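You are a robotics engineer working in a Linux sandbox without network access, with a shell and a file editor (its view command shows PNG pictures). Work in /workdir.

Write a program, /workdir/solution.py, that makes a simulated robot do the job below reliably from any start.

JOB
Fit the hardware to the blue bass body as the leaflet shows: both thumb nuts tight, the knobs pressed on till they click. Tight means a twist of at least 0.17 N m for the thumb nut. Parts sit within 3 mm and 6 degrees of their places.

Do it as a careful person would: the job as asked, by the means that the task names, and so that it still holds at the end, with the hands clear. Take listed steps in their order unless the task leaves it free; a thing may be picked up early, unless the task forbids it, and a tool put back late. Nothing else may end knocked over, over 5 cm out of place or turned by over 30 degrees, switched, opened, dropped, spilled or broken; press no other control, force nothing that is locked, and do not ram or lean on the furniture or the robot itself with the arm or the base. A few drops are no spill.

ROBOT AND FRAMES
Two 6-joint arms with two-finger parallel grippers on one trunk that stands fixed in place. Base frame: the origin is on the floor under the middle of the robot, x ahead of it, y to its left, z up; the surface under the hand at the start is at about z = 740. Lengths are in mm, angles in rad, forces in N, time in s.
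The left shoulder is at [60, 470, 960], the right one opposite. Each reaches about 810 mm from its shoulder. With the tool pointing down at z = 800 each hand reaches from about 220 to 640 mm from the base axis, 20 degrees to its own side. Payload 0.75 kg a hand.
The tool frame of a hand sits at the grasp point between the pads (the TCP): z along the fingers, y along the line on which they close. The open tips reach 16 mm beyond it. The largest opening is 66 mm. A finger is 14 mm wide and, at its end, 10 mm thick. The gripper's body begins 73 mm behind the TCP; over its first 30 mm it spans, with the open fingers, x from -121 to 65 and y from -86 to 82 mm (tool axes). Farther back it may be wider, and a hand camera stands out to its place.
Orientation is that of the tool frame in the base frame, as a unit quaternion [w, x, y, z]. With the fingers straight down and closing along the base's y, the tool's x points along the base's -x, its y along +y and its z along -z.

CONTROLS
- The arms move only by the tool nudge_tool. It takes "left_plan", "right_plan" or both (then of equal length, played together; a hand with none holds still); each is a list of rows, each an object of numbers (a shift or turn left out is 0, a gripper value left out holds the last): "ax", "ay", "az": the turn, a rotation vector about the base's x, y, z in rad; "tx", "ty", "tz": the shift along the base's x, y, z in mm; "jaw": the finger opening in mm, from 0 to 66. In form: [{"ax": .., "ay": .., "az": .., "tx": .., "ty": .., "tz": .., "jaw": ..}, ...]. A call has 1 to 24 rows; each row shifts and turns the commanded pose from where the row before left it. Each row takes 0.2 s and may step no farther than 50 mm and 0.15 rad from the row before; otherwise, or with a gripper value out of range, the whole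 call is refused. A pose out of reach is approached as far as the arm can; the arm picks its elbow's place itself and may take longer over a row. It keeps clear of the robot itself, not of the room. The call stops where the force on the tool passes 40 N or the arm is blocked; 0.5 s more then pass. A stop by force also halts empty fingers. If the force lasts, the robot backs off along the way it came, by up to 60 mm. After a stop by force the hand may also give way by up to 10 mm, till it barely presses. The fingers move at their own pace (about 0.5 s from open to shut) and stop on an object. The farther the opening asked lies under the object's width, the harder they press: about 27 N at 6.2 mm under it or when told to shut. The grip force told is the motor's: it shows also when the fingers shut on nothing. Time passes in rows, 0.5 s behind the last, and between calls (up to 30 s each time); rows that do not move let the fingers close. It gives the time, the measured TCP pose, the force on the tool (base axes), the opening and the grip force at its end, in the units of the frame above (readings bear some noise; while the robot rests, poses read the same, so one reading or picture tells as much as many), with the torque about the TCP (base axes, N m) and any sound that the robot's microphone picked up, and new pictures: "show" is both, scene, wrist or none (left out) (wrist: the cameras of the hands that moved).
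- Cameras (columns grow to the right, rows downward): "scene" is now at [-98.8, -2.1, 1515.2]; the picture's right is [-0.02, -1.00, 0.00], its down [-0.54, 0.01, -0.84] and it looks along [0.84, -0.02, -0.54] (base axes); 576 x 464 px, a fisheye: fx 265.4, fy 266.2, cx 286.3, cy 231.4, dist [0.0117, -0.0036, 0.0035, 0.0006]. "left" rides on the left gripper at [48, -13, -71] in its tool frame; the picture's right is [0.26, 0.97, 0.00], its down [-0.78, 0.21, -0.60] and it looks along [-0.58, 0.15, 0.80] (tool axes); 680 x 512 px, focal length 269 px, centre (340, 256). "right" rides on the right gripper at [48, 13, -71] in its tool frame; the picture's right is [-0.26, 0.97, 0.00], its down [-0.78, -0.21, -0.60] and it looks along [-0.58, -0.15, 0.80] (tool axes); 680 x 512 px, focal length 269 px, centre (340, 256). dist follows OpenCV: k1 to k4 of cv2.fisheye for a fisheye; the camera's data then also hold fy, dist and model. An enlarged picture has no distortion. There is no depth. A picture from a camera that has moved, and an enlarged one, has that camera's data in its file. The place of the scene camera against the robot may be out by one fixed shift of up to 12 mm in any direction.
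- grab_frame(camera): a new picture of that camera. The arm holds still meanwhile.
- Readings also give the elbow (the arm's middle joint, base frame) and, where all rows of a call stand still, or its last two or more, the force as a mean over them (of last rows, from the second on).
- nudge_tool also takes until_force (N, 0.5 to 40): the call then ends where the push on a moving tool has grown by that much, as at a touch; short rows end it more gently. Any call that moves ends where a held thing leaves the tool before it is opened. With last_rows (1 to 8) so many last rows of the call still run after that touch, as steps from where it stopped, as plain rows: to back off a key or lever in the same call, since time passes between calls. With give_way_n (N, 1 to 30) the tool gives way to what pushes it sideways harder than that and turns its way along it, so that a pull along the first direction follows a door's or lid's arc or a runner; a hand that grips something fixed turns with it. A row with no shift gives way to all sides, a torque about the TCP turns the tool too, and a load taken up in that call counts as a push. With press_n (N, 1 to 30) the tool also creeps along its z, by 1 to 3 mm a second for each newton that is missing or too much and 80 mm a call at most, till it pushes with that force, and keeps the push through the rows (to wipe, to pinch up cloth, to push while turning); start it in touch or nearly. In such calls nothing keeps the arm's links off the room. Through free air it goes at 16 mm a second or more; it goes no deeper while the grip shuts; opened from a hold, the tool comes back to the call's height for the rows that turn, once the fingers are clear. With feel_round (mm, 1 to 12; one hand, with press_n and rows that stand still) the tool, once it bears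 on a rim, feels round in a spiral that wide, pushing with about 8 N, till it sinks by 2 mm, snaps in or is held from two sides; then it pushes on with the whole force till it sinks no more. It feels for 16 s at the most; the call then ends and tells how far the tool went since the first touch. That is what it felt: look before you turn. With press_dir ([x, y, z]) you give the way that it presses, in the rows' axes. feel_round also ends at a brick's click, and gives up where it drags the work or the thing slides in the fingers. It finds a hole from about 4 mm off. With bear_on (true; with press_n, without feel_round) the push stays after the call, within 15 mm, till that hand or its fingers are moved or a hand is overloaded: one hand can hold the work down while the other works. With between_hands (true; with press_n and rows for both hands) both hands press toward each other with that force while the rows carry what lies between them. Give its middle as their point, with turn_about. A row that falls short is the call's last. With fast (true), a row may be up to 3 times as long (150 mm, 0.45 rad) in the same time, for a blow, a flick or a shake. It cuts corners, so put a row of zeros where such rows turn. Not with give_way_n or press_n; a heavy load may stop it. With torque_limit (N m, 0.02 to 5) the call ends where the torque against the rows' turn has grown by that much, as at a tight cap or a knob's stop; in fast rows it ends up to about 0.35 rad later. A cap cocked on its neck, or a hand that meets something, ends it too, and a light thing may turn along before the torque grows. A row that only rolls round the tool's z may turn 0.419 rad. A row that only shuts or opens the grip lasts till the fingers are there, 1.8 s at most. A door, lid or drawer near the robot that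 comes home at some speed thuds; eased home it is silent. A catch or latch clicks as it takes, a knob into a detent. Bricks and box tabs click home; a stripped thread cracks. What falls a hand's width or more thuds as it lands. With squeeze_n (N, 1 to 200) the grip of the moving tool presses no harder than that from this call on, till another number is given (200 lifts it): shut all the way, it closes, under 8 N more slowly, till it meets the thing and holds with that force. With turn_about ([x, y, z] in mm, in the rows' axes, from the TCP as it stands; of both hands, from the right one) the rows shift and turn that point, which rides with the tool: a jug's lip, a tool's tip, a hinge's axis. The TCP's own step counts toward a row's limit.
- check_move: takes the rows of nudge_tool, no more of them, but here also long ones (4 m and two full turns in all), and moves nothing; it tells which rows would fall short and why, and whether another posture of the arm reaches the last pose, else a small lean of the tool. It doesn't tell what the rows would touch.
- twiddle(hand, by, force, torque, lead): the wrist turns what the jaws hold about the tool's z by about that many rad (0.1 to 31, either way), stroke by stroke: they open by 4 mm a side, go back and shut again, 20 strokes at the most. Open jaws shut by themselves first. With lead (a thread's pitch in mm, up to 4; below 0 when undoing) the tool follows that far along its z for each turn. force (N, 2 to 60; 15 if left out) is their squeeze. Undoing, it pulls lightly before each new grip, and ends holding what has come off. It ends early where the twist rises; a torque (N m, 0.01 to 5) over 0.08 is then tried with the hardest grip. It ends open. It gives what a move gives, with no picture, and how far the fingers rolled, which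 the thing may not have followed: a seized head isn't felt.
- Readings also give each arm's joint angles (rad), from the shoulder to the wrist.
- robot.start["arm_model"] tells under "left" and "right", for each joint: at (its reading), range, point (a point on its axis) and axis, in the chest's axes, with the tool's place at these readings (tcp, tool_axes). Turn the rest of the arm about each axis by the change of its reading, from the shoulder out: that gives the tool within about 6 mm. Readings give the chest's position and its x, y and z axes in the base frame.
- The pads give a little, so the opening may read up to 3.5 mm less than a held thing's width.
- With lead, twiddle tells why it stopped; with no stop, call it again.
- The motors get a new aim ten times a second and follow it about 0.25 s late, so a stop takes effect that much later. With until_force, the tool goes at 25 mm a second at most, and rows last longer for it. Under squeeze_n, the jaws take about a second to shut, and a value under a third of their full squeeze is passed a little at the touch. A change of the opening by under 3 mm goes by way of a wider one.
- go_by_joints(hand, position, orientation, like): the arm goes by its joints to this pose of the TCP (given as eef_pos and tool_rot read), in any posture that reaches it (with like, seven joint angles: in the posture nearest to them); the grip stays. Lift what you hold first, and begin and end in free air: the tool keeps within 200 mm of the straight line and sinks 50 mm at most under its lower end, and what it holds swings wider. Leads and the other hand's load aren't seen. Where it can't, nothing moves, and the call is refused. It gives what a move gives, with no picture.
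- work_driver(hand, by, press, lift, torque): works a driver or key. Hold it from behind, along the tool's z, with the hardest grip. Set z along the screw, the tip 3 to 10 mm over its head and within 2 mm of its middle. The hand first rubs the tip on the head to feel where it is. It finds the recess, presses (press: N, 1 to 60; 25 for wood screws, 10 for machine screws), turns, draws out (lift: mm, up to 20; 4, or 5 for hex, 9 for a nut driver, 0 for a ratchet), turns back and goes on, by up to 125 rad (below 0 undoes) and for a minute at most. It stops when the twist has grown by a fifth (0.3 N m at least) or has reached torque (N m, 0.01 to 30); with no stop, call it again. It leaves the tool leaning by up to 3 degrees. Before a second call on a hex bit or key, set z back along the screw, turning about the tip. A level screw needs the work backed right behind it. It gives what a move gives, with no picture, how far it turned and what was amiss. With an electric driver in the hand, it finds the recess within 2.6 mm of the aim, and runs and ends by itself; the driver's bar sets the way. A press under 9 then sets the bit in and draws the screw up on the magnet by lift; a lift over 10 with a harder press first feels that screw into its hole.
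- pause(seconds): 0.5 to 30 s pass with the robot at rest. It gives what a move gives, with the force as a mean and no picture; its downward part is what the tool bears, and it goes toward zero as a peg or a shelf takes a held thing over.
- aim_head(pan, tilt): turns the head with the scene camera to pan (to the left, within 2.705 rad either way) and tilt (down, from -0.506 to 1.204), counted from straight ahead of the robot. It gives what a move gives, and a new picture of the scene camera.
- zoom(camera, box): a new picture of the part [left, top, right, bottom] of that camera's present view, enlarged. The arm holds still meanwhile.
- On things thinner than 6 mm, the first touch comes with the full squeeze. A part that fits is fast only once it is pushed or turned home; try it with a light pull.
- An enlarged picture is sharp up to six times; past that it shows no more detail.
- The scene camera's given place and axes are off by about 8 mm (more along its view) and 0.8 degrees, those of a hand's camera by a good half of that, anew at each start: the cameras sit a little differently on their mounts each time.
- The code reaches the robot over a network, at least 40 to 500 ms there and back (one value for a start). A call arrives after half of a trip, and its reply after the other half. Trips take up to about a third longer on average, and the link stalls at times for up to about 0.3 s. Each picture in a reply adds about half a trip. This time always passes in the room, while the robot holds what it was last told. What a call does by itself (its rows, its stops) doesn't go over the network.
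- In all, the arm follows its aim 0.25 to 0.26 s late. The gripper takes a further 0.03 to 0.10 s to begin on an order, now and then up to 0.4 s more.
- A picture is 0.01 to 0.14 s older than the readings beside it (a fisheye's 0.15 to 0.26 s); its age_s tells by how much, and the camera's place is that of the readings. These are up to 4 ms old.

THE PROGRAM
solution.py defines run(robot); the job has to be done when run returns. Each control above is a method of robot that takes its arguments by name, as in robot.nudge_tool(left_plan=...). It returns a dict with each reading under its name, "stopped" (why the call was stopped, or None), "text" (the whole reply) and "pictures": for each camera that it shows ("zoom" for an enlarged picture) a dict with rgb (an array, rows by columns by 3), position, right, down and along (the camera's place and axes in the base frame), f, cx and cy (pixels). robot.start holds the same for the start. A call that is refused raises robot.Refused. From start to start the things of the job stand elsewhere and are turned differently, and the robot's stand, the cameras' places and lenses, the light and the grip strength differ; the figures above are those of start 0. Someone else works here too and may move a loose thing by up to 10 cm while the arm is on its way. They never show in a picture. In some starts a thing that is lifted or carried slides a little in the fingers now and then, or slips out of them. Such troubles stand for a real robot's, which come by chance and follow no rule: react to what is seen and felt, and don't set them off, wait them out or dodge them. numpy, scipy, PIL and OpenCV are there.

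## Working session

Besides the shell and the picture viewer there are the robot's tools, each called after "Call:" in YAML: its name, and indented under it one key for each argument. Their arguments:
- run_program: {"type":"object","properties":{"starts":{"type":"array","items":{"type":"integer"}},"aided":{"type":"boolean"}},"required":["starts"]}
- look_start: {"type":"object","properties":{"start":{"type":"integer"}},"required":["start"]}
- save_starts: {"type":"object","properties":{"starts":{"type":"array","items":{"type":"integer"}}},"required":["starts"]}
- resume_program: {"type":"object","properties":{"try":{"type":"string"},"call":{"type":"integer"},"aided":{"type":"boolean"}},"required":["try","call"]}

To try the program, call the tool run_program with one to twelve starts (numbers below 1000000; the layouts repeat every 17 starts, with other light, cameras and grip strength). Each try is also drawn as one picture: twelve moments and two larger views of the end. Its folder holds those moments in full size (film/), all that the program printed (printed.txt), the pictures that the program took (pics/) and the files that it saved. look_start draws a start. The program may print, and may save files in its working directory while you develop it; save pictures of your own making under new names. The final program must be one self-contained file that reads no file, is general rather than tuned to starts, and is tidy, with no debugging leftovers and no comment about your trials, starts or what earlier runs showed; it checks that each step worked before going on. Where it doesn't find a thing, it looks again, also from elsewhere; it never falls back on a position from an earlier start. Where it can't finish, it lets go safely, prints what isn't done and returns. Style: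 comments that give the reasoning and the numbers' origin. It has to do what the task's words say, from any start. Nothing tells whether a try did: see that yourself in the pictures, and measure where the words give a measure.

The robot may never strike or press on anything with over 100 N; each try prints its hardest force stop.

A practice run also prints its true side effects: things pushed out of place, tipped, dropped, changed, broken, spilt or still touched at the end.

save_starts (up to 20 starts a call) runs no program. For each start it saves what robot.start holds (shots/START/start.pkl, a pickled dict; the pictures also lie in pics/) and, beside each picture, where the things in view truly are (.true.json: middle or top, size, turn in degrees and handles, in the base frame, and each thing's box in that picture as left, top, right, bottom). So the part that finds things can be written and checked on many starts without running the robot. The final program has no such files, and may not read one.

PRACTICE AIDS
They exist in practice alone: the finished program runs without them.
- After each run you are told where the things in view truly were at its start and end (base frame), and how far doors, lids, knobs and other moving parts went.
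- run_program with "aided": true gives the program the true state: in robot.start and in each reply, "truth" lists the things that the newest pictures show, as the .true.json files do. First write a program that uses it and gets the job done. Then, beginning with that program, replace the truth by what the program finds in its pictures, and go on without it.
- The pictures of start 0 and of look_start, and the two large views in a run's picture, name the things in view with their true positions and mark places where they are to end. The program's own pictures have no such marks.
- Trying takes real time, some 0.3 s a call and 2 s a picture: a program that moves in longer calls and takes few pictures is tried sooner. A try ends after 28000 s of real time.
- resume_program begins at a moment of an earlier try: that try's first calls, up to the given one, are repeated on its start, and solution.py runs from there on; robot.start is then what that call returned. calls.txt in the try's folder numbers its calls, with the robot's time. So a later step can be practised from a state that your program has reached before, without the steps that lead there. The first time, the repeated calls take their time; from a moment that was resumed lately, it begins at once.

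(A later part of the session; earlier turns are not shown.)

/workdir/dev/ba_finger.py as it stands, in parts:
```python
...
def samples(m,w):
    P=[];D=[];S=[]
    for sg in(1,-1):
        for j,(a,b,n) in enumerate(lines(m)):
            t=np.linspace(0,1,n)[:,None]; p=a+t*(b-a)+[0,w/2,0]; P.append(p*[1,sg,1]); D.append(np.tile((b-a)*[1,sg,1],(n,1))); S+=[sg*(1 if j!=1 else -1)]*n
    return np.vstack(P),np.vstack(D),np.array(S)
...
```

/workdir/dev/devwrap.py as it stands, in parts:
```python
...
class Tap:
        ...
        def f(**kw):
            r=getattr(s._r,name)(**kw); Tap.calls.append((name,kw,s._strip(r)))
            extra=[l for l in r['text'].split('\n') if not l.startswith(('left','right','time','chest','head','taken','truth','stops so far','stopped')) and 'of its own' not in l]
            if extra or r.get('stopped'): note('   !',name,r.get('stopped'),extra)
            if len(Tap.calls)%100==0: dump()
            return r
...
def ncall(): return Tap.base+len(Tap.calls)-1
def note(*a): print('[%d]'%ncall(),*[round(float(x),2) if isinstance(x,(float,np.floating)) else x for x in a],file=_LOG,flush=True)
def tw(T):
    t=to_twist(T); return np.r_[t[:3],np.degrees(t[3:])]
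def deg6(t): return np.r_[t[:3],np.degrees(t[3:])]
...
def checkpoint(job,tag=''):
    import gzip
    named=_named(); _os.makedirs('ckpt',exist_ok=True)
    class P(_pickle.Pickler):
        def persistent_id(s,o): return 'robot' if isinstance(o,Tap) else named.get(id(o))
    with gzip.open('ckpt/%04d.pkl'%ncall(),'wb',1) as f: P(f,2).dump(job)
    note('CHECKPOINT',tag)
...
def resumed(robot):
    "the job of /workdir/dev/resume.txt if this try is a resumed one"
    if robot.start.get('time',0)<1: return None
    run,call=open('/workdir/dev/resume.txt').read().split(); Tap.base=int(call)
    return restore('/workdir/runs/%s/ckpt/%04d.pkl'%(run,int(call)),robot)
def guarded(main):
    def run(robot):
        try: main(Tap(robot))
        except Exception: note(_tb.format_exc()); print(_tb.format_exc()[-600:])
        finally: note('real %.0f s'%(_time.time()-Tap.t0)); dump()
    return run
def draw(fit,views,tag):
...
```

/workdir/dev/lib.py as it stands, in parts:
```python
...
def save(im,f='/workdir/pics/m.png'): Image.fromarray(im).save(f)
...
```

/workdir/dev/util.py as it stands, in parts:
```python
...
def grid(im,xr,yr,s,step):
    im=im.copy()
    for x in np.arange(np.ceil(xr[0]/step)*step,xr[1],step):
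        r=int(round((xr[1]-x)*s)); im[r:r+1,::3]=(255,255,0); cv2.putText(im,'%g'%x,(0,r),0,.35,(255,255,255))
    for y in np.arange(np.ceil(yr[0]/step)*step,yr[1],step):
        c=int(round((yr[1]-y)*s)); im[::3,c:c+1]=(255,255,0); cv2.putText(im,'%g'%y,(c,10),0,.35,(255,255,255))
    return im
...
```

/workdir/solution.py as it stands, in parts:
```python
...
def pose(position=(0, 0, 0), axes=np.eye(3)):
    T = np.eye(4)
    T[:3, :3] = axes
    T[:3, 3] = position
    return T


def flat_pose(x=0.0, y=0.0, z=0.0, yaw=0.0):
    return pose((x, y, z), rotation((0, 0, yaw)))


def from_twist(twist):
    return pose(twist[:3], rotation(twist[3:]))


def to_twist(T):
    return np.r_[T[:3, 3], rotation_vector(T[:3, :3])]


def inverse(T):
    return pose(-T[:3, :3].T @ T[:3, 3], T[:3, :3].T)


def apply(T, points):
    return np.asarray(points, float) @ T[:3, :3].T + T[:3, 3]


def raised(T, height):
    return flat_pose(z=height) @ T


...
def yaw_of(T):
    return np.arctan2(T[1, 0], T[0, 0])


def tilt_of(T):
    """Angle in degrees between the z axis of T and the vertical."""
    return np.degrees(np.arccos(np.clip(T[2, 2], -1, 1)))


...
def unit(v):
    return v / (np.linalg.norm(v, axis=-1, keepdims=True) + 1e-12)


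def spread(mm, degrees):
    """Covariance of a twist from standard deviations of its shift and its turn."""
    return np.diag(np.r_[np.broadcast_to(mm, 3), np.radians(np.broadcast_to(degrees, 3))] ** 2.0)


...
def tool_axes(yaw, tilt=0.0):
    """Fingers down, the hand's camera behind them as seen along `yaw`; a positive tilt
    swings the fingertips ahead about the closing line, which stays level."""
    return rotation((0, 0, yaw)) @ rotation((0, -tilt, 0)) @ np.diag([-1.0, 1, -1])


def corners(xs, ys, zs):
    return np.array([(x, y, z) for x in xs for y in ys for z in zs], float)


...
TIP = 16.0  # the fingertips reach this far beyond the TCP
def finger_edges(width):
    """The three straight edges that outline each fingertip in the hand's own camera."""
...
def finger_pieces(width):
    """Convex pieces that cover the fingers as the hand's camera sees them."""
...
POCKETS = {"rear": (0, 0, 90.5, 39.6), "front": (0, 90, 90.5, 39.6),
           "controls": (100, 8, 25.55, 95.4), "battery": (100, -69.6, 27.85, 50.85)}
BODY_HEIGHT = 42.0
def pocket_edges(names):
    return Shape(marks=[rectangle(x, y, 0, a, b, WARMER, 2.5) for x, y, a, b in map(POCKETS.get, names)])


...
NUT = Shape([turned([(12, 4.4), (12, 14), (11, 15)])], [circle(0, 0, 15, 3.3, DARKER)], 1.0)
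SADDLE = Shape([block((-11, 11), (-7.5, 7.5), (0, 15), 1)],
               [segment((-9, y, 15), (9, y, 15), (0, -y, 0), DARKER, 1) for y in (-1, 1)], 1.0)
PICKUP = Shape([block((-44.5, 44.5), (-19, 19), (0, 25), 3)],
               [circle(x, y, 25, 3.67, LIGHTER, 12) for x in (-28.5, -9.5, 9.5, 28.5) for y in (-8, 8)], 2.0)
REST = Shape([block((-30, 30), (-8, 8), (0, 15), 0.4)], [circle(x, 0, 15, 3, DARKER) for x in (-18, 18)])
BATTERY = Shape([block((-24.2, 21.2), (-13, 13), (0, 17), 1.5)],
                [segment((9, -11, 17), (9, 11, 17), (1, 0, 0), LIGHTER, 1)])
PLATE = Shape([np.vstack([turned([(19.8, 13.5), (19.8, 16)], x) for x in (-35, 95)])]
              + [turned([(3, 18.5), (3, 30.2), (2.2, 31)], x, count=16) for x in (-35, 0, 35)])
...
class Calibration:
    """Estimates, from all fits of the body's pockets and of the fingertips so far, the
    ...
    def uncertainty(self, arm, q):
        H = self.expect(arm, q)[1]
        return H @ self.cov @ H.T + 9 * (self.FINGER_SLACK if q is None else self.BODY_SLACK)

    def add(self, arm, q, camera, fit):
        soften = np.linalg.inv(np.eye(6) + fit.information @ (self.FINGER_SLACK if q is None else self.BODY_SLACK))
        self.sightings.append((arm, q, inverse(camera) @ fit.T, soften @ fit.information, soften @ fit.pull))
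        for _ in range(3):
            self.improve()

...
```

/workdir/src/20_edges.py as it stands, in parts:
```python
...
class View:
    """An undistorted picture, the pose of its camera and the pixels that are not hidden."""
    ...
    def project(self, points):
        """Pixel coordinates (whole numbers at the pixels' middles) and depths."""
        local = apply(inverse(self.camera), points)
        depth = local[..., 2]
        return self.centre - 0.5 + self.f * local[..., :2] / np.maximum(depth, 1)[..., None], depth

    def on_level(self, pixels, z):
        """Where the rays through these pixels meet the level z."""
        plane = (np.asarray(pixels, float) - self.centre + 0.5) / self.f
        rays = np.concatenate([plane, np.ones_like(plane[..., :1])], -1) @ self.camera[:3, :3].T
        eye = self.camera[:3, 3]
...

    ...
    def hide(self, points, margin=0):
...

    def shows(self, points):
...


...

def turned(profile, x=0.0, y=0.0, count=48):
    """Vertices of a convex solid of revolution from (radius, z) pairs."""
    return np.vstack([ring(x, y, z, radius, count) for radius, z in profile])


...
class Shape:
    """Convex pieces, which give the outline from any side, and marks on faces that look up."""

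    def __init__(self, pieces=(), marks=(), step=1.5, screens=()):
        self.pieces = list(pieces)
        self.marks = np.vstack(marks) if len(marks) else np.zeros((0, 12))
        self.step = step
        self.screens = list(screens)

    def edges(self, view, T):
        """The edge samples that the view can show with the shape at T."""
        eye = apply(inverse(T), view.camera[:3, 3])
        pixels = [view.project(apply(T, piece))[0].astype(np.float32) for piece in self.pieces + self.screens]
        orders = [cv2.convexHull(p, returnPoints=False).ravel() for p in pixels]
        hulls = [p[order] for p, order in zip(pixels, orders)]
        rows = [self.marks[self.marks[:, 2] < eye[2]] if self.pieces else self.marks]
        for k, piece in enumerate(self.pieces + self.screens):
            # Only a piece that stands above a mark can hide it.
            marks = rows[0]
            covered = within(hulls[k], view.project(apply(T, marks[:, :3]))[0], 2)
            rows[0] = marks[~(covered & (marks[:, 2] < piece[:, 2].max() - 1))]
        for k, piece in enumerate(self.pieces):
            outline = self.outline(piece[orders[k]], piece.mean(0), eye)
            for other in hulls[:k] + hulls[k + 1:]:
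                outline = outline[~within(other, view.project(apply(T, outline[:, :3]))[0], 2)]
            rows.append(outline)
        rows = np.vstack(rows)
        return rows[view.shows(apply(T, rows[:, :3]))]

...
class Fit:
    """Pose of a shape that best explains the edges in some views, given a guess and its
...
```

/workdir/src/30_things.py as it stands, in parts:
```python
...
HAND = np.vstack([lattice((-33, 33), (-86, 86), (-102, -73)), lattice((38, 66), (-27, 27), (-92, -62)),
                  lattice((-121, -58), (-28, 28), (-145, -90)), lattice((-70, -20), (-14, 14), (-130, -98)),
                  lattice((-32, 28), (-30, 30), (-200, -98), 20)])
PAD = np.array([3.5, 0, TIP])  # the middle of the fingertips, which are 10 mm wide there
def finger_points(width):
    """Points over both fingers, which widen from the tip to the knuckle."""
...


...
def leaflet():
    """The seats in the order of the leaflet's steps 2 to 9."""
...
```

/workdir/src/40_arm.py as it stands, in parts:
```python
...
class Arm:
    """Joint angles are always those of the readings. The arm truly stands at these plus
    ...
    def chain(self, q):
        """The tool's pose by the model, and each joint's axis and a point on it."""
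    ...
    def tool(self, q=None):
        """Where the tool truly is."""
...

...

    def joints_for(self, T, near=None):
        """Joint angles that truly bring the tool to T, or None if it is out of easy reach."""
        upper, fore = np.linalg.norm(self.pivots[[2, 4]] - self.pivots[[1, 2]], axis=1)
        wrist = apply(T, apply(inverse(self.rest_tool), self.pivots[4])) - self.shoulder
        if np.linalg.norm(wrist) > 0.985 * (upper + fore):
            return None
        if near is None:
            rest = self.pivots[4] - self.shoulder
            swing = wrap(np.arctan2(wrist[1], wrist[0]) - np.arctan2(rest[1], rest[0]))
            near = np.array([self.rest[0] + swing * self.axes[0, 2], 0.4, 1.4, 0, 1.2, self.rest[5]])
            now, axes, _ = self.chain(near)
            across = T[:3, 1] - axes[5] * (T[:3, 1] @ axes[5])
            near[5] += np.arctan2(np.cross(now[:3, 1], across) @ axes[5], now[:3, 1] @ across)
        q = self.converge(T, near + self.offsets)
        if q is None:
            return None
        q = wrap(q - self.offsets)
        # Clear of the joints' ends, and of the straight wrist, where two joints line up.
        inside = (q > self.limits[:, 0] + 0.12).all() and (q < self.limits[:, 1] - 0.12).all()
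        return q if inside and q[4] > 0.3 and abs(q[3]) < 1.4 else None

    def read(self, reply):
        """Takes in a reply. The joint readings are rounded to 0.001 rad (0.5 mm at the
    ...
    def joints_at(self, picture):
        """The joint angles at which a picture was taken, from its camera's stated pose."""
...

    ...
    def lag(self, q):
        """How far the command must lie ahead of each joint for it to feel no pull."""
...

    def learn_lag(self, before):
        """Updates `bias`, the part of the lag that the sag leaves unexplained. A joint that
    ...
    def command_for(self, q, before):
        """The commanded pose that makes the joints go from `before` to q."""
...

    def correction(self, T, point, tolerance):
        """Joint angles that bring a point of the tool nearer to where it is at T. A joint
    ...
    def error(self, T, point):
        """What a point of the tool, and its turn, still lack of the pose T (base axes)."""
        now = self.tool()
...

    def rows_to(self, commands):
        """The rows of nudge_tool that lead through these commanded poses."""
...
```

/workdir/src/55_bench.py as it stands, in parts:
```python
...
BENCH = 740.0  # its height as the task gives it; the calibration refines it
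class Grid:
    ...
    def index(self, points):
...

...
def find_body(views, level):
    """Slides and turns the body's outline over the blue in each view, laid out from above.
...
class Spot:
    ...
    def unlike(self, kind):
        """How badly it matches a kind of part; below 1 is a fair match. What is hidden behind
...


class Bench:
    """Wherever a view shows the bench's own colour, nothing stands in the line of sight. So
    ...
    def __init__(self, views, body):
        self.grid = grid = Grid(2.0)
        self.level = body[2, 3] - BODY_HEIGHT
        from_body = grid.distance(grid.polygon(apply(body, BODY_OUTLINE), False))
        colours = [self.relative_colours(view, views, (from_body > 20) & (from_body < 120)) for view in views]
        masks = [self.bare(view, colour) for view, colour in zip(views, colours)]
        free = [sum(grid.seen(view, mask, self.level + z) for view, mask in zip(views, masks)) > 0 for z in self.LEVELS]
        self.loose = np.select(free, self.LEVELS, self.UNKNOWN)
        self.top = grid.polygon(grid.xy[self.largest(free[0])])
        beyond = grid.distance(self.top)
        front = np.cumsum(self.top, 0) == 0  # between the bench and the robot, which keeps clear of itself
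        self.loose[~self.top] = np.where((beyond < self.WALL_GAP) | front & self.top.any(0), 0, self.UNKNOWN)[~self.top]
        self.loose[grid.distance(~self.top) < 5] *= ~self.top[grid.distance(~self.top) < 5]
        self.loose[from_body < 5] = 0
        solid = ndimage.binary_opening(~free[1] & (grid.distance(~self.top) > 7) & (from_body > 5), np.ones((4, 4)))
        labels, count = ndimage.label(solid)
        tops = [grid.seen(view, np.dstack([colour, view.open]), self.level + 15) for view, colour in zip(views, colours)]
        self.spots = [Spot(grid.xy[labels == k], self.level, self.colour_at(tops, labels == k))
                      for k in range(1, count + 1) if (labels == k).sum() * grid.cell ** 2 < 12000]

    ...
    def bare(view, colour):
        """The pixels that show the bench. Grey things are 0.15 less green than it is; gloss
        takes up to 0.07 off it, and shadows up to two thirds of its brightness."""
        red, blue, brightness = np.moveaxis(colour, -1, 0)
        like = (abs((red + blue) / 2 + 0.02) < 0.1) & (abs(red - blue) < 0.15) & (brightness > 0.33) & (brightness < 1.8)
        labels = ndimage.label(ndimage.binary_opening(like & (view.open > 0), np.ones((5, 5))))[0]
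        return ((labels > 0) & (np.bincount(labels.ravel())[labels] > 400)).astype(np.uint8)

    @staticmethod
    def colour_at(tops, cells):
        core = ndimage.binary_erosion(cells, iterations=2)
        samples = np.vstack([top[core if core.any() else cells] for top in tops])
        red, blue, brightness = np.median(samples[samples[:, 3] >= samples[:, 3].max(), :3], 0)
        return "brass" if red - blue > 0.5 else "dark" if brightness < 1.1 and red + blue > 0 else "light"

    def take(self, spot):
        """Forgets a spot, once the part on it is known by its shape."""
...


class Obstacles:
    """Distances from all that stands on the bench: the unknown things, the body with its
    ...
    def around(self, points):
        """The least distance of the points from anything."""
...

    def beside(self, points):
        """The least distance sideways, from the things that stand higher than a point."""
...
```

View /workdir/pics/m.png

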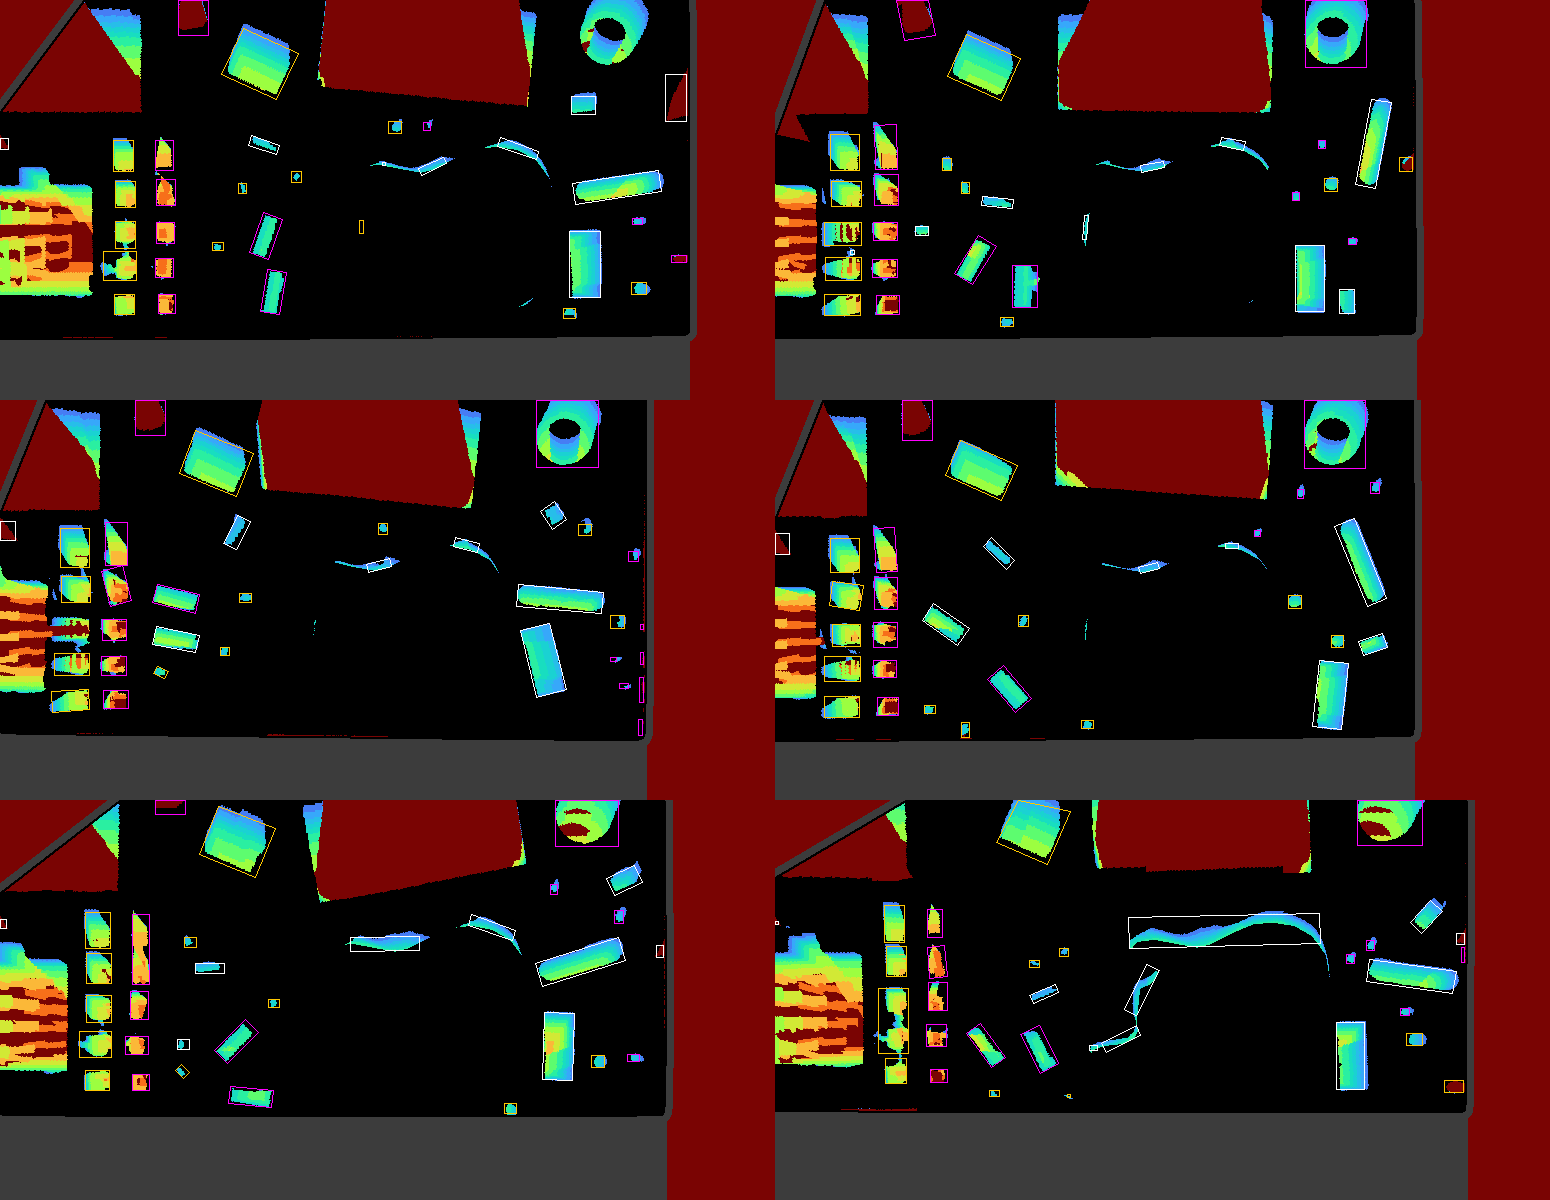

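```bash
cd /workdir; cat > build.py <<'E'
"python3 build.py -> final solution.py (lines ending in #dev are dropped); python3 build.py dev [files] -> development build"
import sys,glob
def source(dev=False):
    s=''.join(open(f).read() for f in sorted(glob.glob('/workdir/src/*.py')))
    return s if dev else ''.join(l for l in s.splitlines(True) if not l.rstrip().endswith('#dev'))
def devsource(files=()):
    return source(True).rstrip()+'\n\n\n'+open('/workdir/dev/devwrap.py').read()+'\n'+''.join(open(f).read() for f in files)
if __name__=='__main__':
    s=devsource(sys.argv[2:]) if len(sys.argv)>1 else source().rstrip()+'\n'
    open('/workdir/solution.py','w').write(s); compile(s,'solution.py','exec'); print(len(s.splitlines()),'lines')
E
python3 - <<'E'
s=open('/workdir/src/55_bench.py').read()
s=s.replace('''        labels = ndimage.label(ndimage.binary_opening(like & (view.open > 0), np.ones((5, 5))))[0]
        return ((labels > 0) & (np.bincount(labels.ravel())[labels] > 400)).astype(np.uint8)
''','''        # A flat line of sight would turn a small error of the camera's pose into a large one.
        pixels = np.dstack(np.meshgrid(*map(np.arange, like.shape[::-1])))
        steep = np.linalg.norm(view.on_level(pixels, BENCH) - view.camera[:3, 3], axis=2) < 2 * (view.camera[2, 3] - BENCH)
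        labels = ndimage.label(ndimage.binary_opening(like & steep & (view.open > 0), np.ones((5, 5))))[0]
        return ndimage.binary_erosion((labels > 0) & (np.bincount(labels.ravel())[labels] > 400), np.ones((3, 3))).astype(np.uint8)
''')
s=s.replace('''        red, blue, brightness = np.median(samples[samples[:, 3] >= samples[:, 3].max(), :3], 0)
        return "brass" if red - blue > 0.5 else "dark" if brightness < 1.1 and red + blue > 0 else "light"
''','''        red, blue, brightness = samples[samples[:, 3] >= samples[:, 3].max(), :3].T
        if np.percentile(red - blue, 75) > 0.5:  # quartiles, as glare bleaches a thing in some of the views
            return "brass"
        return "dark" if np.percentile(brightness, 25) < 1.0 and np.median(red + blue) > 0 else "light"
''')
s=s.replace('''        self.loose[grid.distance(~self.top) < 5] *= ~self.top[grid.distance(~self.top) < 5]
        self.loose[from_body < 5] = 0
        solid = ndimage.binary_opening(~free[1] & (grid.distance(~self.top) > 7) & (from_body > 5), np.ones((4, 4)))
''','''        self.inland = grid.distance(~self.top)
        self.loose[self.top & (self.inland < 8) | (from_body < 6)] = 0
        solid = ndimage.binary_opening(~free[1] & (self.inland > 7) & (from_body > 6), np.ones((4, 4)))
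''')
open('/workdir/src/55_bench.py','w').write(s)
s=open('/workdir/src/20_edges.py').read()
s=s.replace('''    """Convex pieces, which give the outline from any side, and marks on faces that look up."""

    def __init__(self, pieces=(), marks=(), step=1.5, screens=()):''','''    """Convex pieces, which give the outline from any side, and marks on faces that look up.
    Screens are pieces that only hide; what lies under the floor is sunk out of sight."""

    def __init__(self, pieces=(), marks=(), step=1.5, screens=(), floor=-np.inf):''')
s=s.replace('''        self.screens = list(screens)
''','''        self.screens = list(screens)
        self.floor = floor
        self.points = np.vstack(self.pieces + [self.marks[:, :3]])
''')
s=s.replace("return rows[view.shows(apply(T, rows[:, :3]))]","return rows[view.shows(apply(T, rows[:, :3])) & (rows[:, 2] > self.floor)]")
s=s.replace('''def turned(profile''','''def moved(T, rows):
    """Edge samples taken from the frame of T to the frame that T is given in."""
    R = T[:3, :3].T
    return np.c_[apply(T, rows[:, :3]), rows[:, 3:6] @ R, rows[:, 6:9] @ R, rows[:, 9:]]


def turned(profile''')
open('/workdir/src/20_edges.py','w').write(s)
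E
cat > src/60_rig.py <<'E'


# ---------------------------------------------------------------------------
# The robot: moving, gripping and looking
# ---------------------------------------------------------------------------

OPEN = 66.0
TCP = np.zeros(3)


def tolerance(across, along, degrees):
    return np.r_[across, across, along, np.radians([degrees] * 3)]


class Trouble(Exception):
    """A step went wrong in a way that a new attempt may mend."""


class Rig:
    def __init__(self, robot):
        self.robot = robot
        self.lenses = robot.start["pictures"]
        self.left, self.right = self.arms = [Arm(side, robot.start) for side in ("left", "right")]

    def call(self, control, **arguments):
        try:
            reply = getattr(self.robot, control)(**arguments)
        except self.robot.Refused as refusal:
            raise Trouble(f"a call was refused: {refusal}") from refusal
        if "left_eef_pos" in reply:
            for arm in self.arms:
                arm.read(reply)
        return reply

    def play(self, arm, rows, **options):
        """Runs rows, 24 at a time. A stop makes the measured pose the commanded one."""
        text = ""
        for k in range(0, len(rows), 24):
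            reply = self.call("nudge_tool", **{arm.side + "_plan": rows[k:k + 24]}, **options)
            reply["text"] = text = text + reply["text"]
            if reply["stopped"]:
                arm.command = arm.chain(arm.q)[0]
                raise Trouble(reply["stopped"])
        return reply

    def follow(self, arm, path, jaw=None, free=True):
        """Moves through a list of joint angles. Only a move in free air tells the arm's lag."""
        commands, before = [], arm.q
        for q in path:
            count = int(abs(q - before).max() / 0.11) + 1
            commands += [arm.command_for(before + (q - before) * (k + 1) / count, before) for k in range(count)]
            last, before = before, q
        rows = arm.rows_to(commands)
        if jaw is not None:
            rows[0]["jaw"] = float(jaw)
        reply = self.play(arm, rows)
        if free:
            arm.learn_lag(last)
        return reply

    def line(self, arm, T, step=8.0, **options):
        """Moves the tool straight to T, `step` mm a row."""
        start, path = arm.tool(), [arm.q]
        change = to_twist(inverse(start) @ T)
        count = int(np.linalg.norm(change[:3]) / step) + 1
        for k in range(count):
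            path.append(arm.joints_for(start @ from_twist(change * (k + 1) / count), path[-1], easy=False))
            if path[-1] is None:
                raise Trouble("a straight move is out of reach")
        return self.follow(arm, path[1:], **options)

    def settle(self, arm, T, within, point=TCP):
        """Corrects until a point of the tool, and its turn, lie within the tolerance."""
        for _ in range(8):
            if (abs(arm.error(T, point)) < within).all():
                return True
            self.follow(arm, [arm.correction(T, point, within)])
        return (abs(arm.error(T, point)) < 2 * within).all()

    def set_jaw(self, arm, width, **options):
        return self.play(arm, [{"jaw": float(width)}, {}], **options)

    def look(self, arm, points=None, margin=8, mask=True):
        """A view from the hand's camera, enlarged round the points if there are any."""
        if points is None:
            picture = self.call("grab_frame", camera=arm.side)["pictures"][arm.side]
        else:
            whole = View(self.lenses[arm.side], arm.tool() @ arm.mount)
            pixels, depth = whole.project(points)
            full = np.array(whole.open.shape[::-1], float)
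            low, high = np.clip(pixels.min(0), 0, full), np.clip(pixels.max(0), 0, full)
            size = full * np.clip(((high - low + 2 * margin * whole.f / depth.mean()) / full).max(), 1 / 6, 0.95)
            corner = np.clip((low + high - size) / 2, 0, full - size)
            box = [int(v) for v in np.r_[corner, corner + size]]
            picture = self.call("zoom", camera=arm.side, box=box)["pictures"]["zoom"]
        q = arm.joints_at(picture)
        view = View(picture, arm.tool(q) @ arm.mount)
        view.arm, view.q = arm, q
        if mask:
            self.hide_fingers(arm, view)
        return view

    @staticmethod
    def hide_fingers(arm, view):
        for piece in finger_pieces(arm.width):
            view.hide(apply(view.camera @ inverse(arm.mount), piece), 2 + 0.003 * view.f)
E
python3 - <<'E'
s=open('/workdir/src/40_arm.py').read()
s=s.replace('''    def joints_for(self, T, near=None):
        """Joint angles that truly bring the tool to T, or None if it is out of easy reach."""''','''    def joints_for(self, T, near=None, easy=True):
        """Joint angles that truly bring the tool to T, or None if it is out of (easy) reach."""''')
s=s.replace("> 0.985 * (upper + fore)","> (0.975 if easy else 0.995) * (upper + fore)")
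s=s.replace('''        inside = (q > self.limits[:, 0] + 0.12).all() and (q < self.limits[:, 1] - 0.12).all()
        return q if inside and q[4] > 0.3 and abs(q[3]) < 1.4 else None''','''        margin = 0.25 if easy else 0.06
        inside = (q > self.limits[:, 0] + margin).all() and (q < self.limits[:, 1] - margin).all()
        return q if inside and q[4] > 0.15 + margin and abs(q[3]) < 1.6 - margin else None''')
open('/workdir/src/40_arm.py','w').write(s)
E
cat > src/70_plan.py <<'E'


# ---------------------------------------------------------------------------
# Planning grips and routes
# ---------------------------------------------------------------------------

HOVER = 55.0  # from this high over a grip the camera sees the part clear of the fingers
GAZE = unit(np.array([-0.26, 0, 1]))  # the middle of what the open fingers leave in sight (tool axes)


def opening(kind):
    return min(OPEN, kind.width + 12)


def alike(kind, T):
    """The poses in which a part looks as it does at T."""
    count = kind.turns or 12
    return [T @ flat_pose(yaw=2 * np.pi * k / count) for k in range(count)]


def grips(kind, final):
    """Poses of the tool in a part's frame, each with its cost. A final grip is the one that
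    fits the part, so it is nearly upright and leaves room for the seat's rim; for a nut,
    which is turned by the wrist, it is upright and on the wrist's axis."""
    screwed = final and kind is NUT
    tilts = [0] if screwed else [0, 10, -10, 20, -20] + [30, -28, -34, 38, -40, 46] * (not final)
    headings = np.arange(0, 360, 20) if not kind.turns else 90 * (1 - kind.across) + np.array([0, 180])
    hold = kind.hold.copy()
    if not final and kind is not PLATE:
        hold[2] = min(hold[2], 5.5)
    for tilt in np.radians(tilts):
        # The hold is 4 mm up the pads; leaning lowers a corner of their 10 mm wide tips.
        pad = (0.3 if screwed else PAD[0], 0, TIP - 4)
        point = hold + (0, 0, 4 * np.cos(tilt) + 5 * abs(np.sin(tilt)))
        for heading in np.radians(headings):
            axes = tool_axes(heading, tilt)
            yield 5 * abs(tilt), pose(point - axes @ pad, axes)


class Planner:
    def __init__(self, bench, obstacles):
        self.bench, self.obstacles = bench, obstacles

    def strain(self, arm, T, jaw):
        """The cost of working at T: infinite if it can't be done, else growing with a lack of
        room and with an elbow that is nearly straight or a wrist near its end."""
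        hand = self.obstacles.around(apply(T, HAND))
        fingers = self.obstacles.beside(apply(T, finger_points(jaw)))
        q = arm.joints_for(T) if hand > 4 and fingers > 1 else None
        if q is None or arm.joints_for(raised(T, HOVER), q) is None:
            return np.inf
        return max(0, 22 - hand) / 3 + max(0, 8 - fingers) / 1.5 + 5 * max(0, 0.9 - q[2]) + 2 * max(0, abs(q[5]) - 2.2)

    def picks(self, arm, kind, P, final):
        """The workable grips on a part at P, the best first."""
        rated = [(cost + self.strain(arm, P @ grip, opening(kind)), grip) for cost, grip in grips(kind, final)]
        return sorted((pick for pick in rated if pick[0] < np.inf), key=lambda pick: pick[0])

    def carry(self, arm, kind, picks, goal):
        """The cost, grip and goal pose of the best way to take a part to the goal."""
        best = (np.inf, None, None)
        for cost, grip in picks[:8]:
            for end in alike(kind, goal) if cost < best[0] else ():
                total = cost + self.strain(arm, end @ grip, kind.width + 7)
                if total < best[0]:
                    best = (total, grip, end)
        return best

    def free_places(self, kind, arms):
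        """Poses for a part on the bare bench, those first that the arms reach with most ease."""
        xy = self.bench.grid.xy[::12, ::12].reshape(-1, 2)
        reach = np.max([abs(np.linalg.norm(xy - arm.shoulder[:2], axis=1) - 400) for arm in arms], 0)
        room = self.obstacles.distances[::12, ::12, 1].ravel()
        for x, y in xy[np.argsort(reach - np.minimum(room, 70))]:
            for degrees in range(0, 180, 30) if kind.turns else [0]:
                T = flat_pose(x, y, self.bench.level, np.radians(degrees)) @ flat_pose(*-kind.middle[:2])
                under = apply(T, kind.points[kind.points[:, 2] == 0])
                if self.bench.inland[self.bench.grid.index(under)].min() < 20:
                    break
                if self.obstacles.beside(under) > 14:
                    yield T

    def relay(self, arm, kind, picks, fitter, seat):
        """The cost, grip and place of the best way to set a part down where the fitting arm
        can take it in a final grip."""
        options = []
        for _, place in zip(range(150), self.free_places(kind, (arm, fitter))):
            cost, grip, end = self.carry(arm, kind, picks, place)
            if cost < np.inf:
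                cost += self.carry(fitter, kind, self.picks(fitter, kind, end, True), seat)[0]
            if cost < np.inf:
                options.append((cost, grip, end))
                if len(options) >= (12 if kind.turns else 3):
                    break
        return min(options, key=lambda option: option[0], default=(np.inf, None, None))

    def viewpoint(self, arm, target, distance):
        """A pose of the tool from which its camera looks at the target, as steeply as it can."""
        bearing = np.arctan2(*(target - arm.shoulder)[1::-1])
        for tilt in np.radians([0, 20, -20, 35, 50]):
            for turn in np.radians([0, 45, -45, 90, -90, 135, -135]):
                axes = tool_axes(bearing + turn, tilt)
                T = pose(target - axes @ (GAZE * distance + arm.mount[:3, 3]), axes)
                if self.obstacles.around(apply(T, np.vstack([HAND, finger_points(OPEN)]))) > 25 and arm.joints_for(T) is not None:
                    return T
        return None

    def route(self, arm, goal, points):
        """Joint angles that lead to the goal with 20 mm of room round the given points of the
        tool's frame: by as low a way as there is, drawn in toward the robot if need be."""
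        start, end = arm.tool(), arm.joints_for(goal, easy=False)
        if end is None:
            raise Trouble("a pose is out of reach")
        needed = min(20, *(self.obstacles.around(apply(T, points)) - 3 for T in (start, goal)))
        home = np.array([340.0, 0.6 * arm.shoulder[1]])
        for inward in (0, 0.35, 0.8):
            for lift in (-np.inf, 0, 25, 50, 80, 120, 170):
                level, ends = max(start[2, 3], goal[2, 3]) + lift, []
                for T, q in ((start, arm.q), (goal, end)):
                    up = raised(T, max(0, level - T[2, 3]))
                    ways = [up, flat_pose(*inward * (home - T[:2, 3])) @ up][:1 + (inward > 0)]
                    ends.append([arm.joints_for(way, q, easy=False) for way in ways if not np.allclose(way, T, atol=2)])
                path = ends[0] + ends[1][::-1] + [end]
                if all(q is not None for q in path) and self.clear(arm, path, points, needed):
                    return path
        raise Trouble("no clear route")

    def clear(self, arm, path, points, needed):
        for a, b in zip([arm.q] + path, path):
            for q in np.linspace(a, b, int((abs(b - a) / (1, 1, 1, 2, 2, 4)).max() / 0.025) + 2)[1:]:
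                if self.obstacles.around(apply(arm.tool(q), points)) < needed:
                    return False
        return True
E
cat > src/80_job.py <<'E'


# ---------------------------------------------------------------------------
# Getting to know the bench, and finding the parts on it
# ---------------------------------------------------------------------------

class Part:
    def __init__(self, kind, T):
        self.kind, self.T = kind, T


class Workshop:
    """What is known of the bench, the body and the parts, and the ways to look at them."""

    # Poses for the survey: x, distance from the middle line, heading toward the arm's own
    # side, tilt. They keep the hand between the shoulders, where no wall can stand, and well
    # above all that stands on the bench. The last is where the arm waits.
    SURVEY = [(300, 110, 0, -10), (440, 130, -20, 5), (530, 260, -30, 5), (530, 420, 0, 0),
              (430, 440, 90, -10), (400, 440, -90, -15), (310, 400, 0, -10)]
    SURVEY_HEIGHT = 280.0

    def __init__(self, robot):
        self.rig = Rig(robot)
        self.seats, self.loose, self.held = leaflet(), [], None
        self.body = self.bench = self.planner = None

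    def waiting_pose(self, arm, station=-1):
        x, y, heading, tilt = self.SURVEY[station]
        side = np.sign(arm.shoulder[1])
        return pose((x, side * y, BENCH + self.SURVEY_HEIGHT), tool_axes(side * np.radians(heading), np.radians(tilt)))

    def park(self, arm):
        if self.planner is None:
            self.rig.follow(arm, [arm.joints_for(self.waiting_pose(arm))], OPEN)
        elif np.linalg.norm(arm.tool()[:3, 3] - self.waiting_pose(arm)[:3, 3]) > 40:
            self.travel(arm, self.waiting_pose(arm))

    def survey(self, shift=(0, 0)):
        """Looks over the whole bench with both hands and maps it anew."""
        views = []
        for arm in self.rig.arms:
            self.park(arm)
        for arm in self.rig.arms:
            for station in range(len(self.SURVEY)):
                q = arm.joints_for(flat_pose(*shift) @ self.waiting_pose(arm, station), easy=False)
                if q is not None:
                    self.rig.follow(arm, [q], OPEN)
                    views.append(self.rig.look(arm))
        if self.body is None:
            self.calibrate(views)
            for view in views:
                view.camera = view.arm.tool(view.q) @ view.arm.mount
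                self.rig.hide_fingers(view.arm, view)
        self.bench, self.loose = Bench(views, self.body), []
        self.update()
        drawmap(self.bench)  #dev

    def calibrate(self, views):
        body, agreement = find_body([view for view in views if view.arm is self.rig.right], BENCH + BODY_HEIGHT)
        note("body", tw(body), agreement)  #dev
        if agreement < 0.3:
            raise Trouble("the body is not in sight")
        calibration, pockets = Calibration(self.rig.arms, body), pocket_edges(POCKETS)
        for arm in self.rig.arms[::-1]:
            for jaw in (30, OPEN):
                self.rig.set_jaw(arm, jaw)
                fingers = finger_edges(arm.width)
                view = self.rig.look(arm, apply(arm.tool(), fingers.points), 8, mask=False)
                view.camera = arm.mount
                fit = Fit([view], fingers, np.eye(4), calibration.uncertainty(arm, None))
                note("finger", fit.support, tw(fit.T)); draw(fit, [view], "finger")  #dev
                if fit.support > 0.5:
                    calibration.add(arm, None, view.camera, fit)
            stations, wanted = self.stations(arm, calibration.body, pockets), 7 if arm is self.rig.right else 6
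            while wanted and stations:
                # The nearest view comes first, then always the one that tells most.
                telling = [np.linalg.slogdet(calibration.uncertainty(arm, q))[1] * any(s[0] is arm and s[1] is not None for s in calibration.sightings)
                           - 6 * np.log(distance) for q, distance in stations]
                q, distance = stations.pop(int(np.argmax(telling)))
                self.rig.follow(arm, [q])
                view = self.rig.look(arm, apply(calibration.body, pockets.points), 25)
                fit = Fit([view], pockets, calibration.body, calibration.uncertainty(arm, view.q))
                note("body", len(stations), distance, fit.support, fit.count, tw(inverse(calibration.body) @ fit.T)); draw(fit, [view], "body")  #dev
                if fit.support > 0.75 and fit.count > 100:
                    calibration.add(arm, view.q, view.camera, fit)
                    wanted -= 1
            self.park(arm)
            note("offsets", np.degrees(arm.offsets), tw(inverse(arm.given_mount) @ arm.mount), calibration.body[:3, 3])  #dev
            if wanted > 3:
                raise Trouble("the body's pockets can't be made out")
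        self.body = calibration.body

    def stations(self, arm, body, pockets):
        """Postures over the near side of the bench that have most of the pockets in sight."""
        view, found = View(self.rig.lenses[arm.side], arm.mount), []
        self.rig.hide_fingers(arm, view)
        points = apply(body, pockets.points[::4])
        bearing = np.arctan2(*(points.mean(0) - arm.shoulder)[1::-1])
        for swing, reach, height in corners((-0.3, 0, 0.3), (330, 440, 540), (130, 220)):
            position = np.r_[arm.shoulder[:2] + reach * np.array([np.cos(bearing + swing), np.sin(bearing + swing)]), body[2, 3] + height]
            for turn, tilt, _ in np.radians(corners((0, 45, -45, 90, -90, 140, -140), (-20, 5, 30, 45), [0])):
                T = pose(position, tool_axes(bearing + turn, tilt))
                if T[0, 3] < points[:, 0].mean() + 40 and abs(T[1, 3]) < 450 and view.shows(apply(inverse(T), points)).mean() > 0.75:
                    q = arm.joints_for(T)
                    if q is not None:
                        found.append((q, np.linalg.norm(apply(T, arm.mount[:3, 3]) - points.mean(0))))
        return found

    def fitted(self):
        return [seat for seat in self.seats if seat.part is not None]

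    def update(self, without=None):
        """Renews the planner's obstacles, leaving out the part that is to be taken."""
        parts = [(part.kind, part.T) for part in self.loose if part is not without]
        parts += [(seat.kind, self.body @ seat.part) for seat in self.fitted()]
        self.planner = Planner(self.bench, Obstacles(self.bench, self.body, parts))

    def travel(self, arm, T):
        """Takes the hand to T, open unless it holds a part, while the other arm waits aside."""
        for other in self.rig.arms:
            if other is not arm and not np.allclose(T, self.waiting_pose(arm)):
                self.park(other)
        holding = self.held is not None and self.held.arm is arm
        points = [HAND, finger_points(arm.width if holding else OPEN)] + ([apply(self.held.T, self.held.kind.points)] if holding else [])
        self.rig.follow(arm, self.planner.route(arm, T, np.vstack(points)), None if holding else OPEN)

    def nearer_arm(self, point):
        """The right arm does the fitting, so it is preferred by 100 mm."""
        return min(self.rig.arms, key=lambda arm: np.linalg.norm(point[:2] - arm.shoulder[:2]) - 100 * (arm is self.rig.right))

    def inspect(self, kind, middle, yaw):
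        """Takes a close look at a place on the bench; gives the part of this kind there, if any."""
        arm = self.nearer_arm(middle)
        T = self.planner.viewpoint(arm, middle, 150 + 0.5 * kind.size[0])
        if T is None:
            return None
        self.travel(arm, T)
        view = self.rig.look(arm, middle + turned([(kind.size[0] / 2, 0), (kind.size[0] / 2, kind.size[2])]), 12)
        # The footprint of a small part tells little about its turn.
        turns = np.arange(0, 180, 30) if kind is SADDLE else [0] if kind.turns != 1 else [0, 180]
        turns = [0, 25, -25, 180, 205, 155] if kind is BATTERY else turns
        cov = spread((6, 6, 1.5), (0.5, 0.5, 0.01 if not kind.turns else 10 if len(turns) > 2 else 5))
        guesses = [flat_pose(*middle, yaw + np.radians(turn)) @ flat_pose(*-kind.middle[:2]) for turn in turns]
        fits = [Fit([view], kind.shape, guess, cov) for guess in guesses]
        fit = max(fits, key=lambda fit: fit.support)
        note("inspect", kind.name, arm.side, middle, np.array([f.support for f in fits]), fit.count, tw(fit.T)); draw(fit, [view], "inspect_" + kind.name)  #dev
        return Part(kind, fit.T) if self.convincing(fit) else None

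    @staticmethod
    def convincing(fit):
        return fit.support > 0.48 and fit.count > 20

    def find(self, kind):
        """A loose part of this kind: one that is known, else the likeliest spot that proves to be one."""
        for part in self.loose:
            if part.kind is kind:
                return part
        for spot in sorted(self.bench.spots, key=lambda spot: spot.unlike(kind))[:7]:
            part = self.inspect(kind, spot.middle, spot.yaw) if spot.unlike(kind) < 2.5 else None
            if part:
                self.bench.take(spot)
                self.loose.append(part)
                return part
        raise Trouble(f"no {kind.name} is to be seen")

    def sight(self, arm, shape, T, cov, hidden=(), tag=""):
        """Fits a shape to an enlarged picture of the place where it is expected."""
        view = self.rig.look(arm, apply(T, shape.points), 10)
        for piece in hidden:
            view.hide(piece, 2)
        fit = Fit([view], shape, T, cov)
        note(tag, fit.support, fit.count, tw(inverse(T) @ fit.T)); draw(fit, [view], tag)  #dev
        return fit

    def held_pieces(self, arm):
        return [apply(arm.tool() @ self.held.T, piece) for piece in self.held.kind.shape.pieces] if self.held else []

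    def landmarks(self):
        """The body as it looks by now: its empty pockets and the parts fitted so far."""
        fitted = self.fitted()
        empty = [name for name, (x, y, _, _) in POCKETS.items() if not any(np.allclose(s.pose()[:2, 3], (x, y), atol=5) for s in fitted)]
        marks = [pocket_edges([name]).marks for name in empty] + [moved(s.part, s.kind.shape.marks) for s in fitted if s.kind in (PICKUP, REST)]
        pieces = [apply(s.part, piece) for s in fitted for piece in s.kind.shape.pieces if s.kind in (REST, PLATE)]
        screens = [apply(s.part, piece) for s in fitted for piece in s.kind.shape.pieces if s.kind not in (REST, PLATE)]
        return Shape(pieces, marks, 2.5, screens)

    def sight_body(self, arm):
        """Finds the body anew from where the hand is. That follows any shift of it, and takes
        up what the calibration has left of the arm's errors in this posture."""
        view, landmarks = self.rig.look(arm), self.landmarks()
        for piece in self.held_pieces(arm):
            view.hide(piece, 4)
        for cov in (spread((1.5, 1.5, 0.8), (0.25, 0.25, 0.5)), spread((8, 8, 0.8), (0.25, 0.25, 3))):
            fit = Fit([view], landmarks, self.body, cov)
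            note("landmarks", fit.support, fit.count, tw(inverse(self.body) @ fit.T), "sd", deg6(np.sqrt(np.diag(fit.cov)))); draw(fit, [view], "landmarks")  #dev
            if fit.support > 0.6 and fit.count > 30:
                self.body = flat_pose(*fit.T[:2, 3], self.body[2, 3], yaw_of(fit.T))
                return fit.T
        raise Trouble("the body is not where it was")

    def sight_seat(self, arm, body, seat, cov):
        """Fits the part that is to be in a seat; those that stand round it are masked."""
        kind, T = seat.kind, body @ (seat.pose() if seat.part is None else seat.part)
        waist = apply(T, kind.middle)[2]
        others = [apply(body @ other.part, piece) for other in self.fitted() if other is not seat for piece in other.kind.shape.pieces]
        shape = Shape(kind.shape.pieces, [kind.shape.marks], kind.shape.step, floor=-seat.pose()[2, 3] - 4)
        hidden = [piece for piece in others if piece[:, 2].max() > waist] + self.held_pieces(arm)
        return self.sight(arm, shape, T, cov, hidden, "seat_" + kind.name)
E
cat > src/85_fit.py <<'E'


# ---------------------------------------------------------------------------
# The job: fetching each part and fitting it
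# ---------------------------------------------------------------------------

class Job(Workshop):
    def pick(self, arm, part, grip):
        kind, rig = part.kind, self.rig
        self.update()
        self.travel(arm, raised(part.T @ grip, HOVER))
        cov = spread((4, 4, 1.5), (0.5, 0.5, 3 if kind.turns else 0.01))
        fit = self.sight(arm, kind.shape, part.T, cov, tag="hover_" + kind.name)
        if not self.convincing(fit):
            raise Trouble(f"the {kind.name} is no longer where it was")
        T = fit.T @ grip
        rig.line(arm, raised(T, kind.size[2]), 15, jaw=opening(kind))
        rig.settle(arm, raised(T, kind.size[2]), tolerance(2, 5, 2))
        rig.line(arm, T, 5)
        if not rig.settle(arm, T, tolerance(1, 1, 1.2), PAD):
            raise Trouble(f"the fingers don't get down round the {kind.name}")
        note("grip at", deg6(arm.error(T, PAD)))  #dev
        rig.set_jaw(arm, 0)
        note("width", arm.width, arm.grip)  #dev
        if abs(arm.width + 0.7 - kind.width) > 3:
            raise Trouble(f"the fingers missed the {kind.name}")
        # Shutting centres the part between the fingers, but doesn't move it along them.
        part.arm, part.T = arm, inverse(arm.tool()) @ fit.T
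        part.T[1, 3] -= apply(part.T, kind.hold)[1]
        self.loose.remove(part)
        self.held = part
        self.update()
        rig.line(arm, raised(T, 35), 10)

    def check_hold(self):
        """Sees how the part lies in the fingers now; it may have slid."""
        part, arm = self.held, self.held.arm
        for mm, degrees in ((1.2, 2.5), (4, 9)):
            cov = spread(mm, (degrees, degrees, degrees if part.kind.turns else 0.01))
            fit = self.sight(arm, part.kind.shape, arm.tool() @ part.T, cov, tag="held_" + part.kind.name)
            if self.convincing(fit):
                part.T = inverse(arm.tool()) @ fit.T
                return
        raise Trouble(f"the {part.kind.name} is not in the fingers as it should be")

    def let_go(self):
        arm = self.held.arm
        self.rig.set_jaw(arm, min(OPEN, self.held.kind.width + 7))
        self.held = None
        self.rig.line(arm, raised(arm.tool(), 25), 6)

    def set_down(self, place):
        part, arm = self.held, self.held.arm
        self.travel(arm, raised(place @ inverse(part.T), 40))
        self.check_hold()
        T = place @ inverse(part.T)
        self.rig.line(arm, raised(T, 5))
        self.rig.settle(arm, raised(T, 4), tolerance(2, 1.5, 1.5), part.T[:3, 3])
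        self.rig.line(arm, raised(T, -1.5), 2, free=False)
        note("set down", deg6(arm.error(T, part.T[:3, 3])))  #dev
        part.T = arm.tool() @ part.T
        self.let_go()
        self.loose.append(part)
        self.update()

    def fetch(self, seat):
        """Gets a part into the right hand in a grip that suits its seat. One that lies too far
        off for that is first set down where that hand can take it."""
        kind, right = seat.kind, self.rig.right
        part = self.find(kind)
        for _ in range(3):
            self.update(without=part)
            goal = self.body @ seat.pose()
            cost, grip, end = self.planner.carry(right, kind, self.planner.picks(right, kind, part.T, True), goal)
            note("direct", kind.name, cost)  #dev
            if cost < 9:
                self.pick(right, part, grip)
                return inverse(goal) @ end
            picks = [(arm, self.planner.picks(arm, kind, part.T, False)) for arm in self.rig.arms]
            arm, picks = min(picks, key=lambda pair: pair[1][0][0] + 2 * (pair[0] is not right) if pair[1] else np.inf)
            cost, grip, place = self.planner.relay(arm, kind, picks, right, goal) if picks else (np.inf, None, None)
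            if grip is None:
                break
            note("relay", arm.side, cost, picks[0][0], tw(place), "tilt", 180 - tilt_of(grip))  #dev
            self.pick(arm, part, grip)
            self.set_down(place)
        raise Trouble(f"there is no way to grip the {kind.name}")

    def aim(self, seat, turn):
        """Looks at the seat and at the held part from the same place; gives the part's goal."""
        arm = self.rig.right
        body = self.sight_body(arm)
        if seat.base is not None:
            fit = self.sight_seat(arm, body, seat.base, spread((0.5, 0.5, 0.3), (0.2, 0.2, 0.4)))
            if self.convincing(fit):
                body = fit.T @ inverse(seat.base.part)
        self.check_hold()
        return body @ seat.pose() @ turn

    def offer(self, seat, turn):
        arm = self.rig.right
        self.travel(arm, raised(self.body @ seat.pose() @ turn @ inverse(self.held.T), seat.kind.entry + 32))
        return self.aim(seat, turn)
E
cat >> dev/devwrap.py <<'E'
def drawmap(b):
    from PIL import Image
    H=b.loose; im=cv2.applyColorMap(np.clip(np.sqrt(H)*14,0,255).astype(np.uint8),cv2.COLORMAP_TURBO)[...,::-1].copy(); im[H==0]=0; im[(H==0)&~b.top]=60
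    for sp in b.spots:
        box=cv2.boxPoints(cv2.minAreaRect(sp.xy.astype(np.float32))); cv2.polylines(im,[np.stack(b.grid.index(box)[::-1],1).astype(np.int32)],True,{'brass':(255,200,0),'dark':(255,0,255),'light':(255,255,255)}[sp.colour])
    _os.makedirs('fits',exist_ok=True); Image.fromarray(im[::-1,::-1]).save('fits/%04d_map.png'%ncall())
def rel(J,goal): a=J.held.arm; return tw(inverse(goal)@a.tool()@J.held.T)
E
cat > dev/x5.py <<'E'
def main(robot):
    J=resumed(robot)
    if J is None:
        J=Job(robot); J.survey(); checkpoint(J,'surveyed')
    seat=J.seats[0]
    turn=J.fetch(seat); goal=J.offer(seat,turn); J.goal=goal; J.turn=turn
    checkpoint(J,'offered')
    rig=J.rig; R=rig.right; H=J.held.T
    # contact test: deliberately 5 mm off, on the stud tops
    off=goal@flat_pose(0,5); T=off@inverse(H)
    rig.line(R,raised(T,14)); note(rig.settle(R,raised(T,13.5),tolerance(.6,1,.6),H[:3,3]),rel(J,off))
    for z in np.arange(12,-4,-1.5):
        r=rig.follow(R,[R.joints_for(raised(T,z),R.q,False)],free=False); note('z',z,rel(J,off),r['right_ft_force'])
    J.check_hold()
    rig.line(R,raised(T,30)); J.check_hold()
    checkpoint(J,'tested')
run=guarded(main)
E
python3 build.py dev dev/x5.py
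```

```text
1562 lines
```

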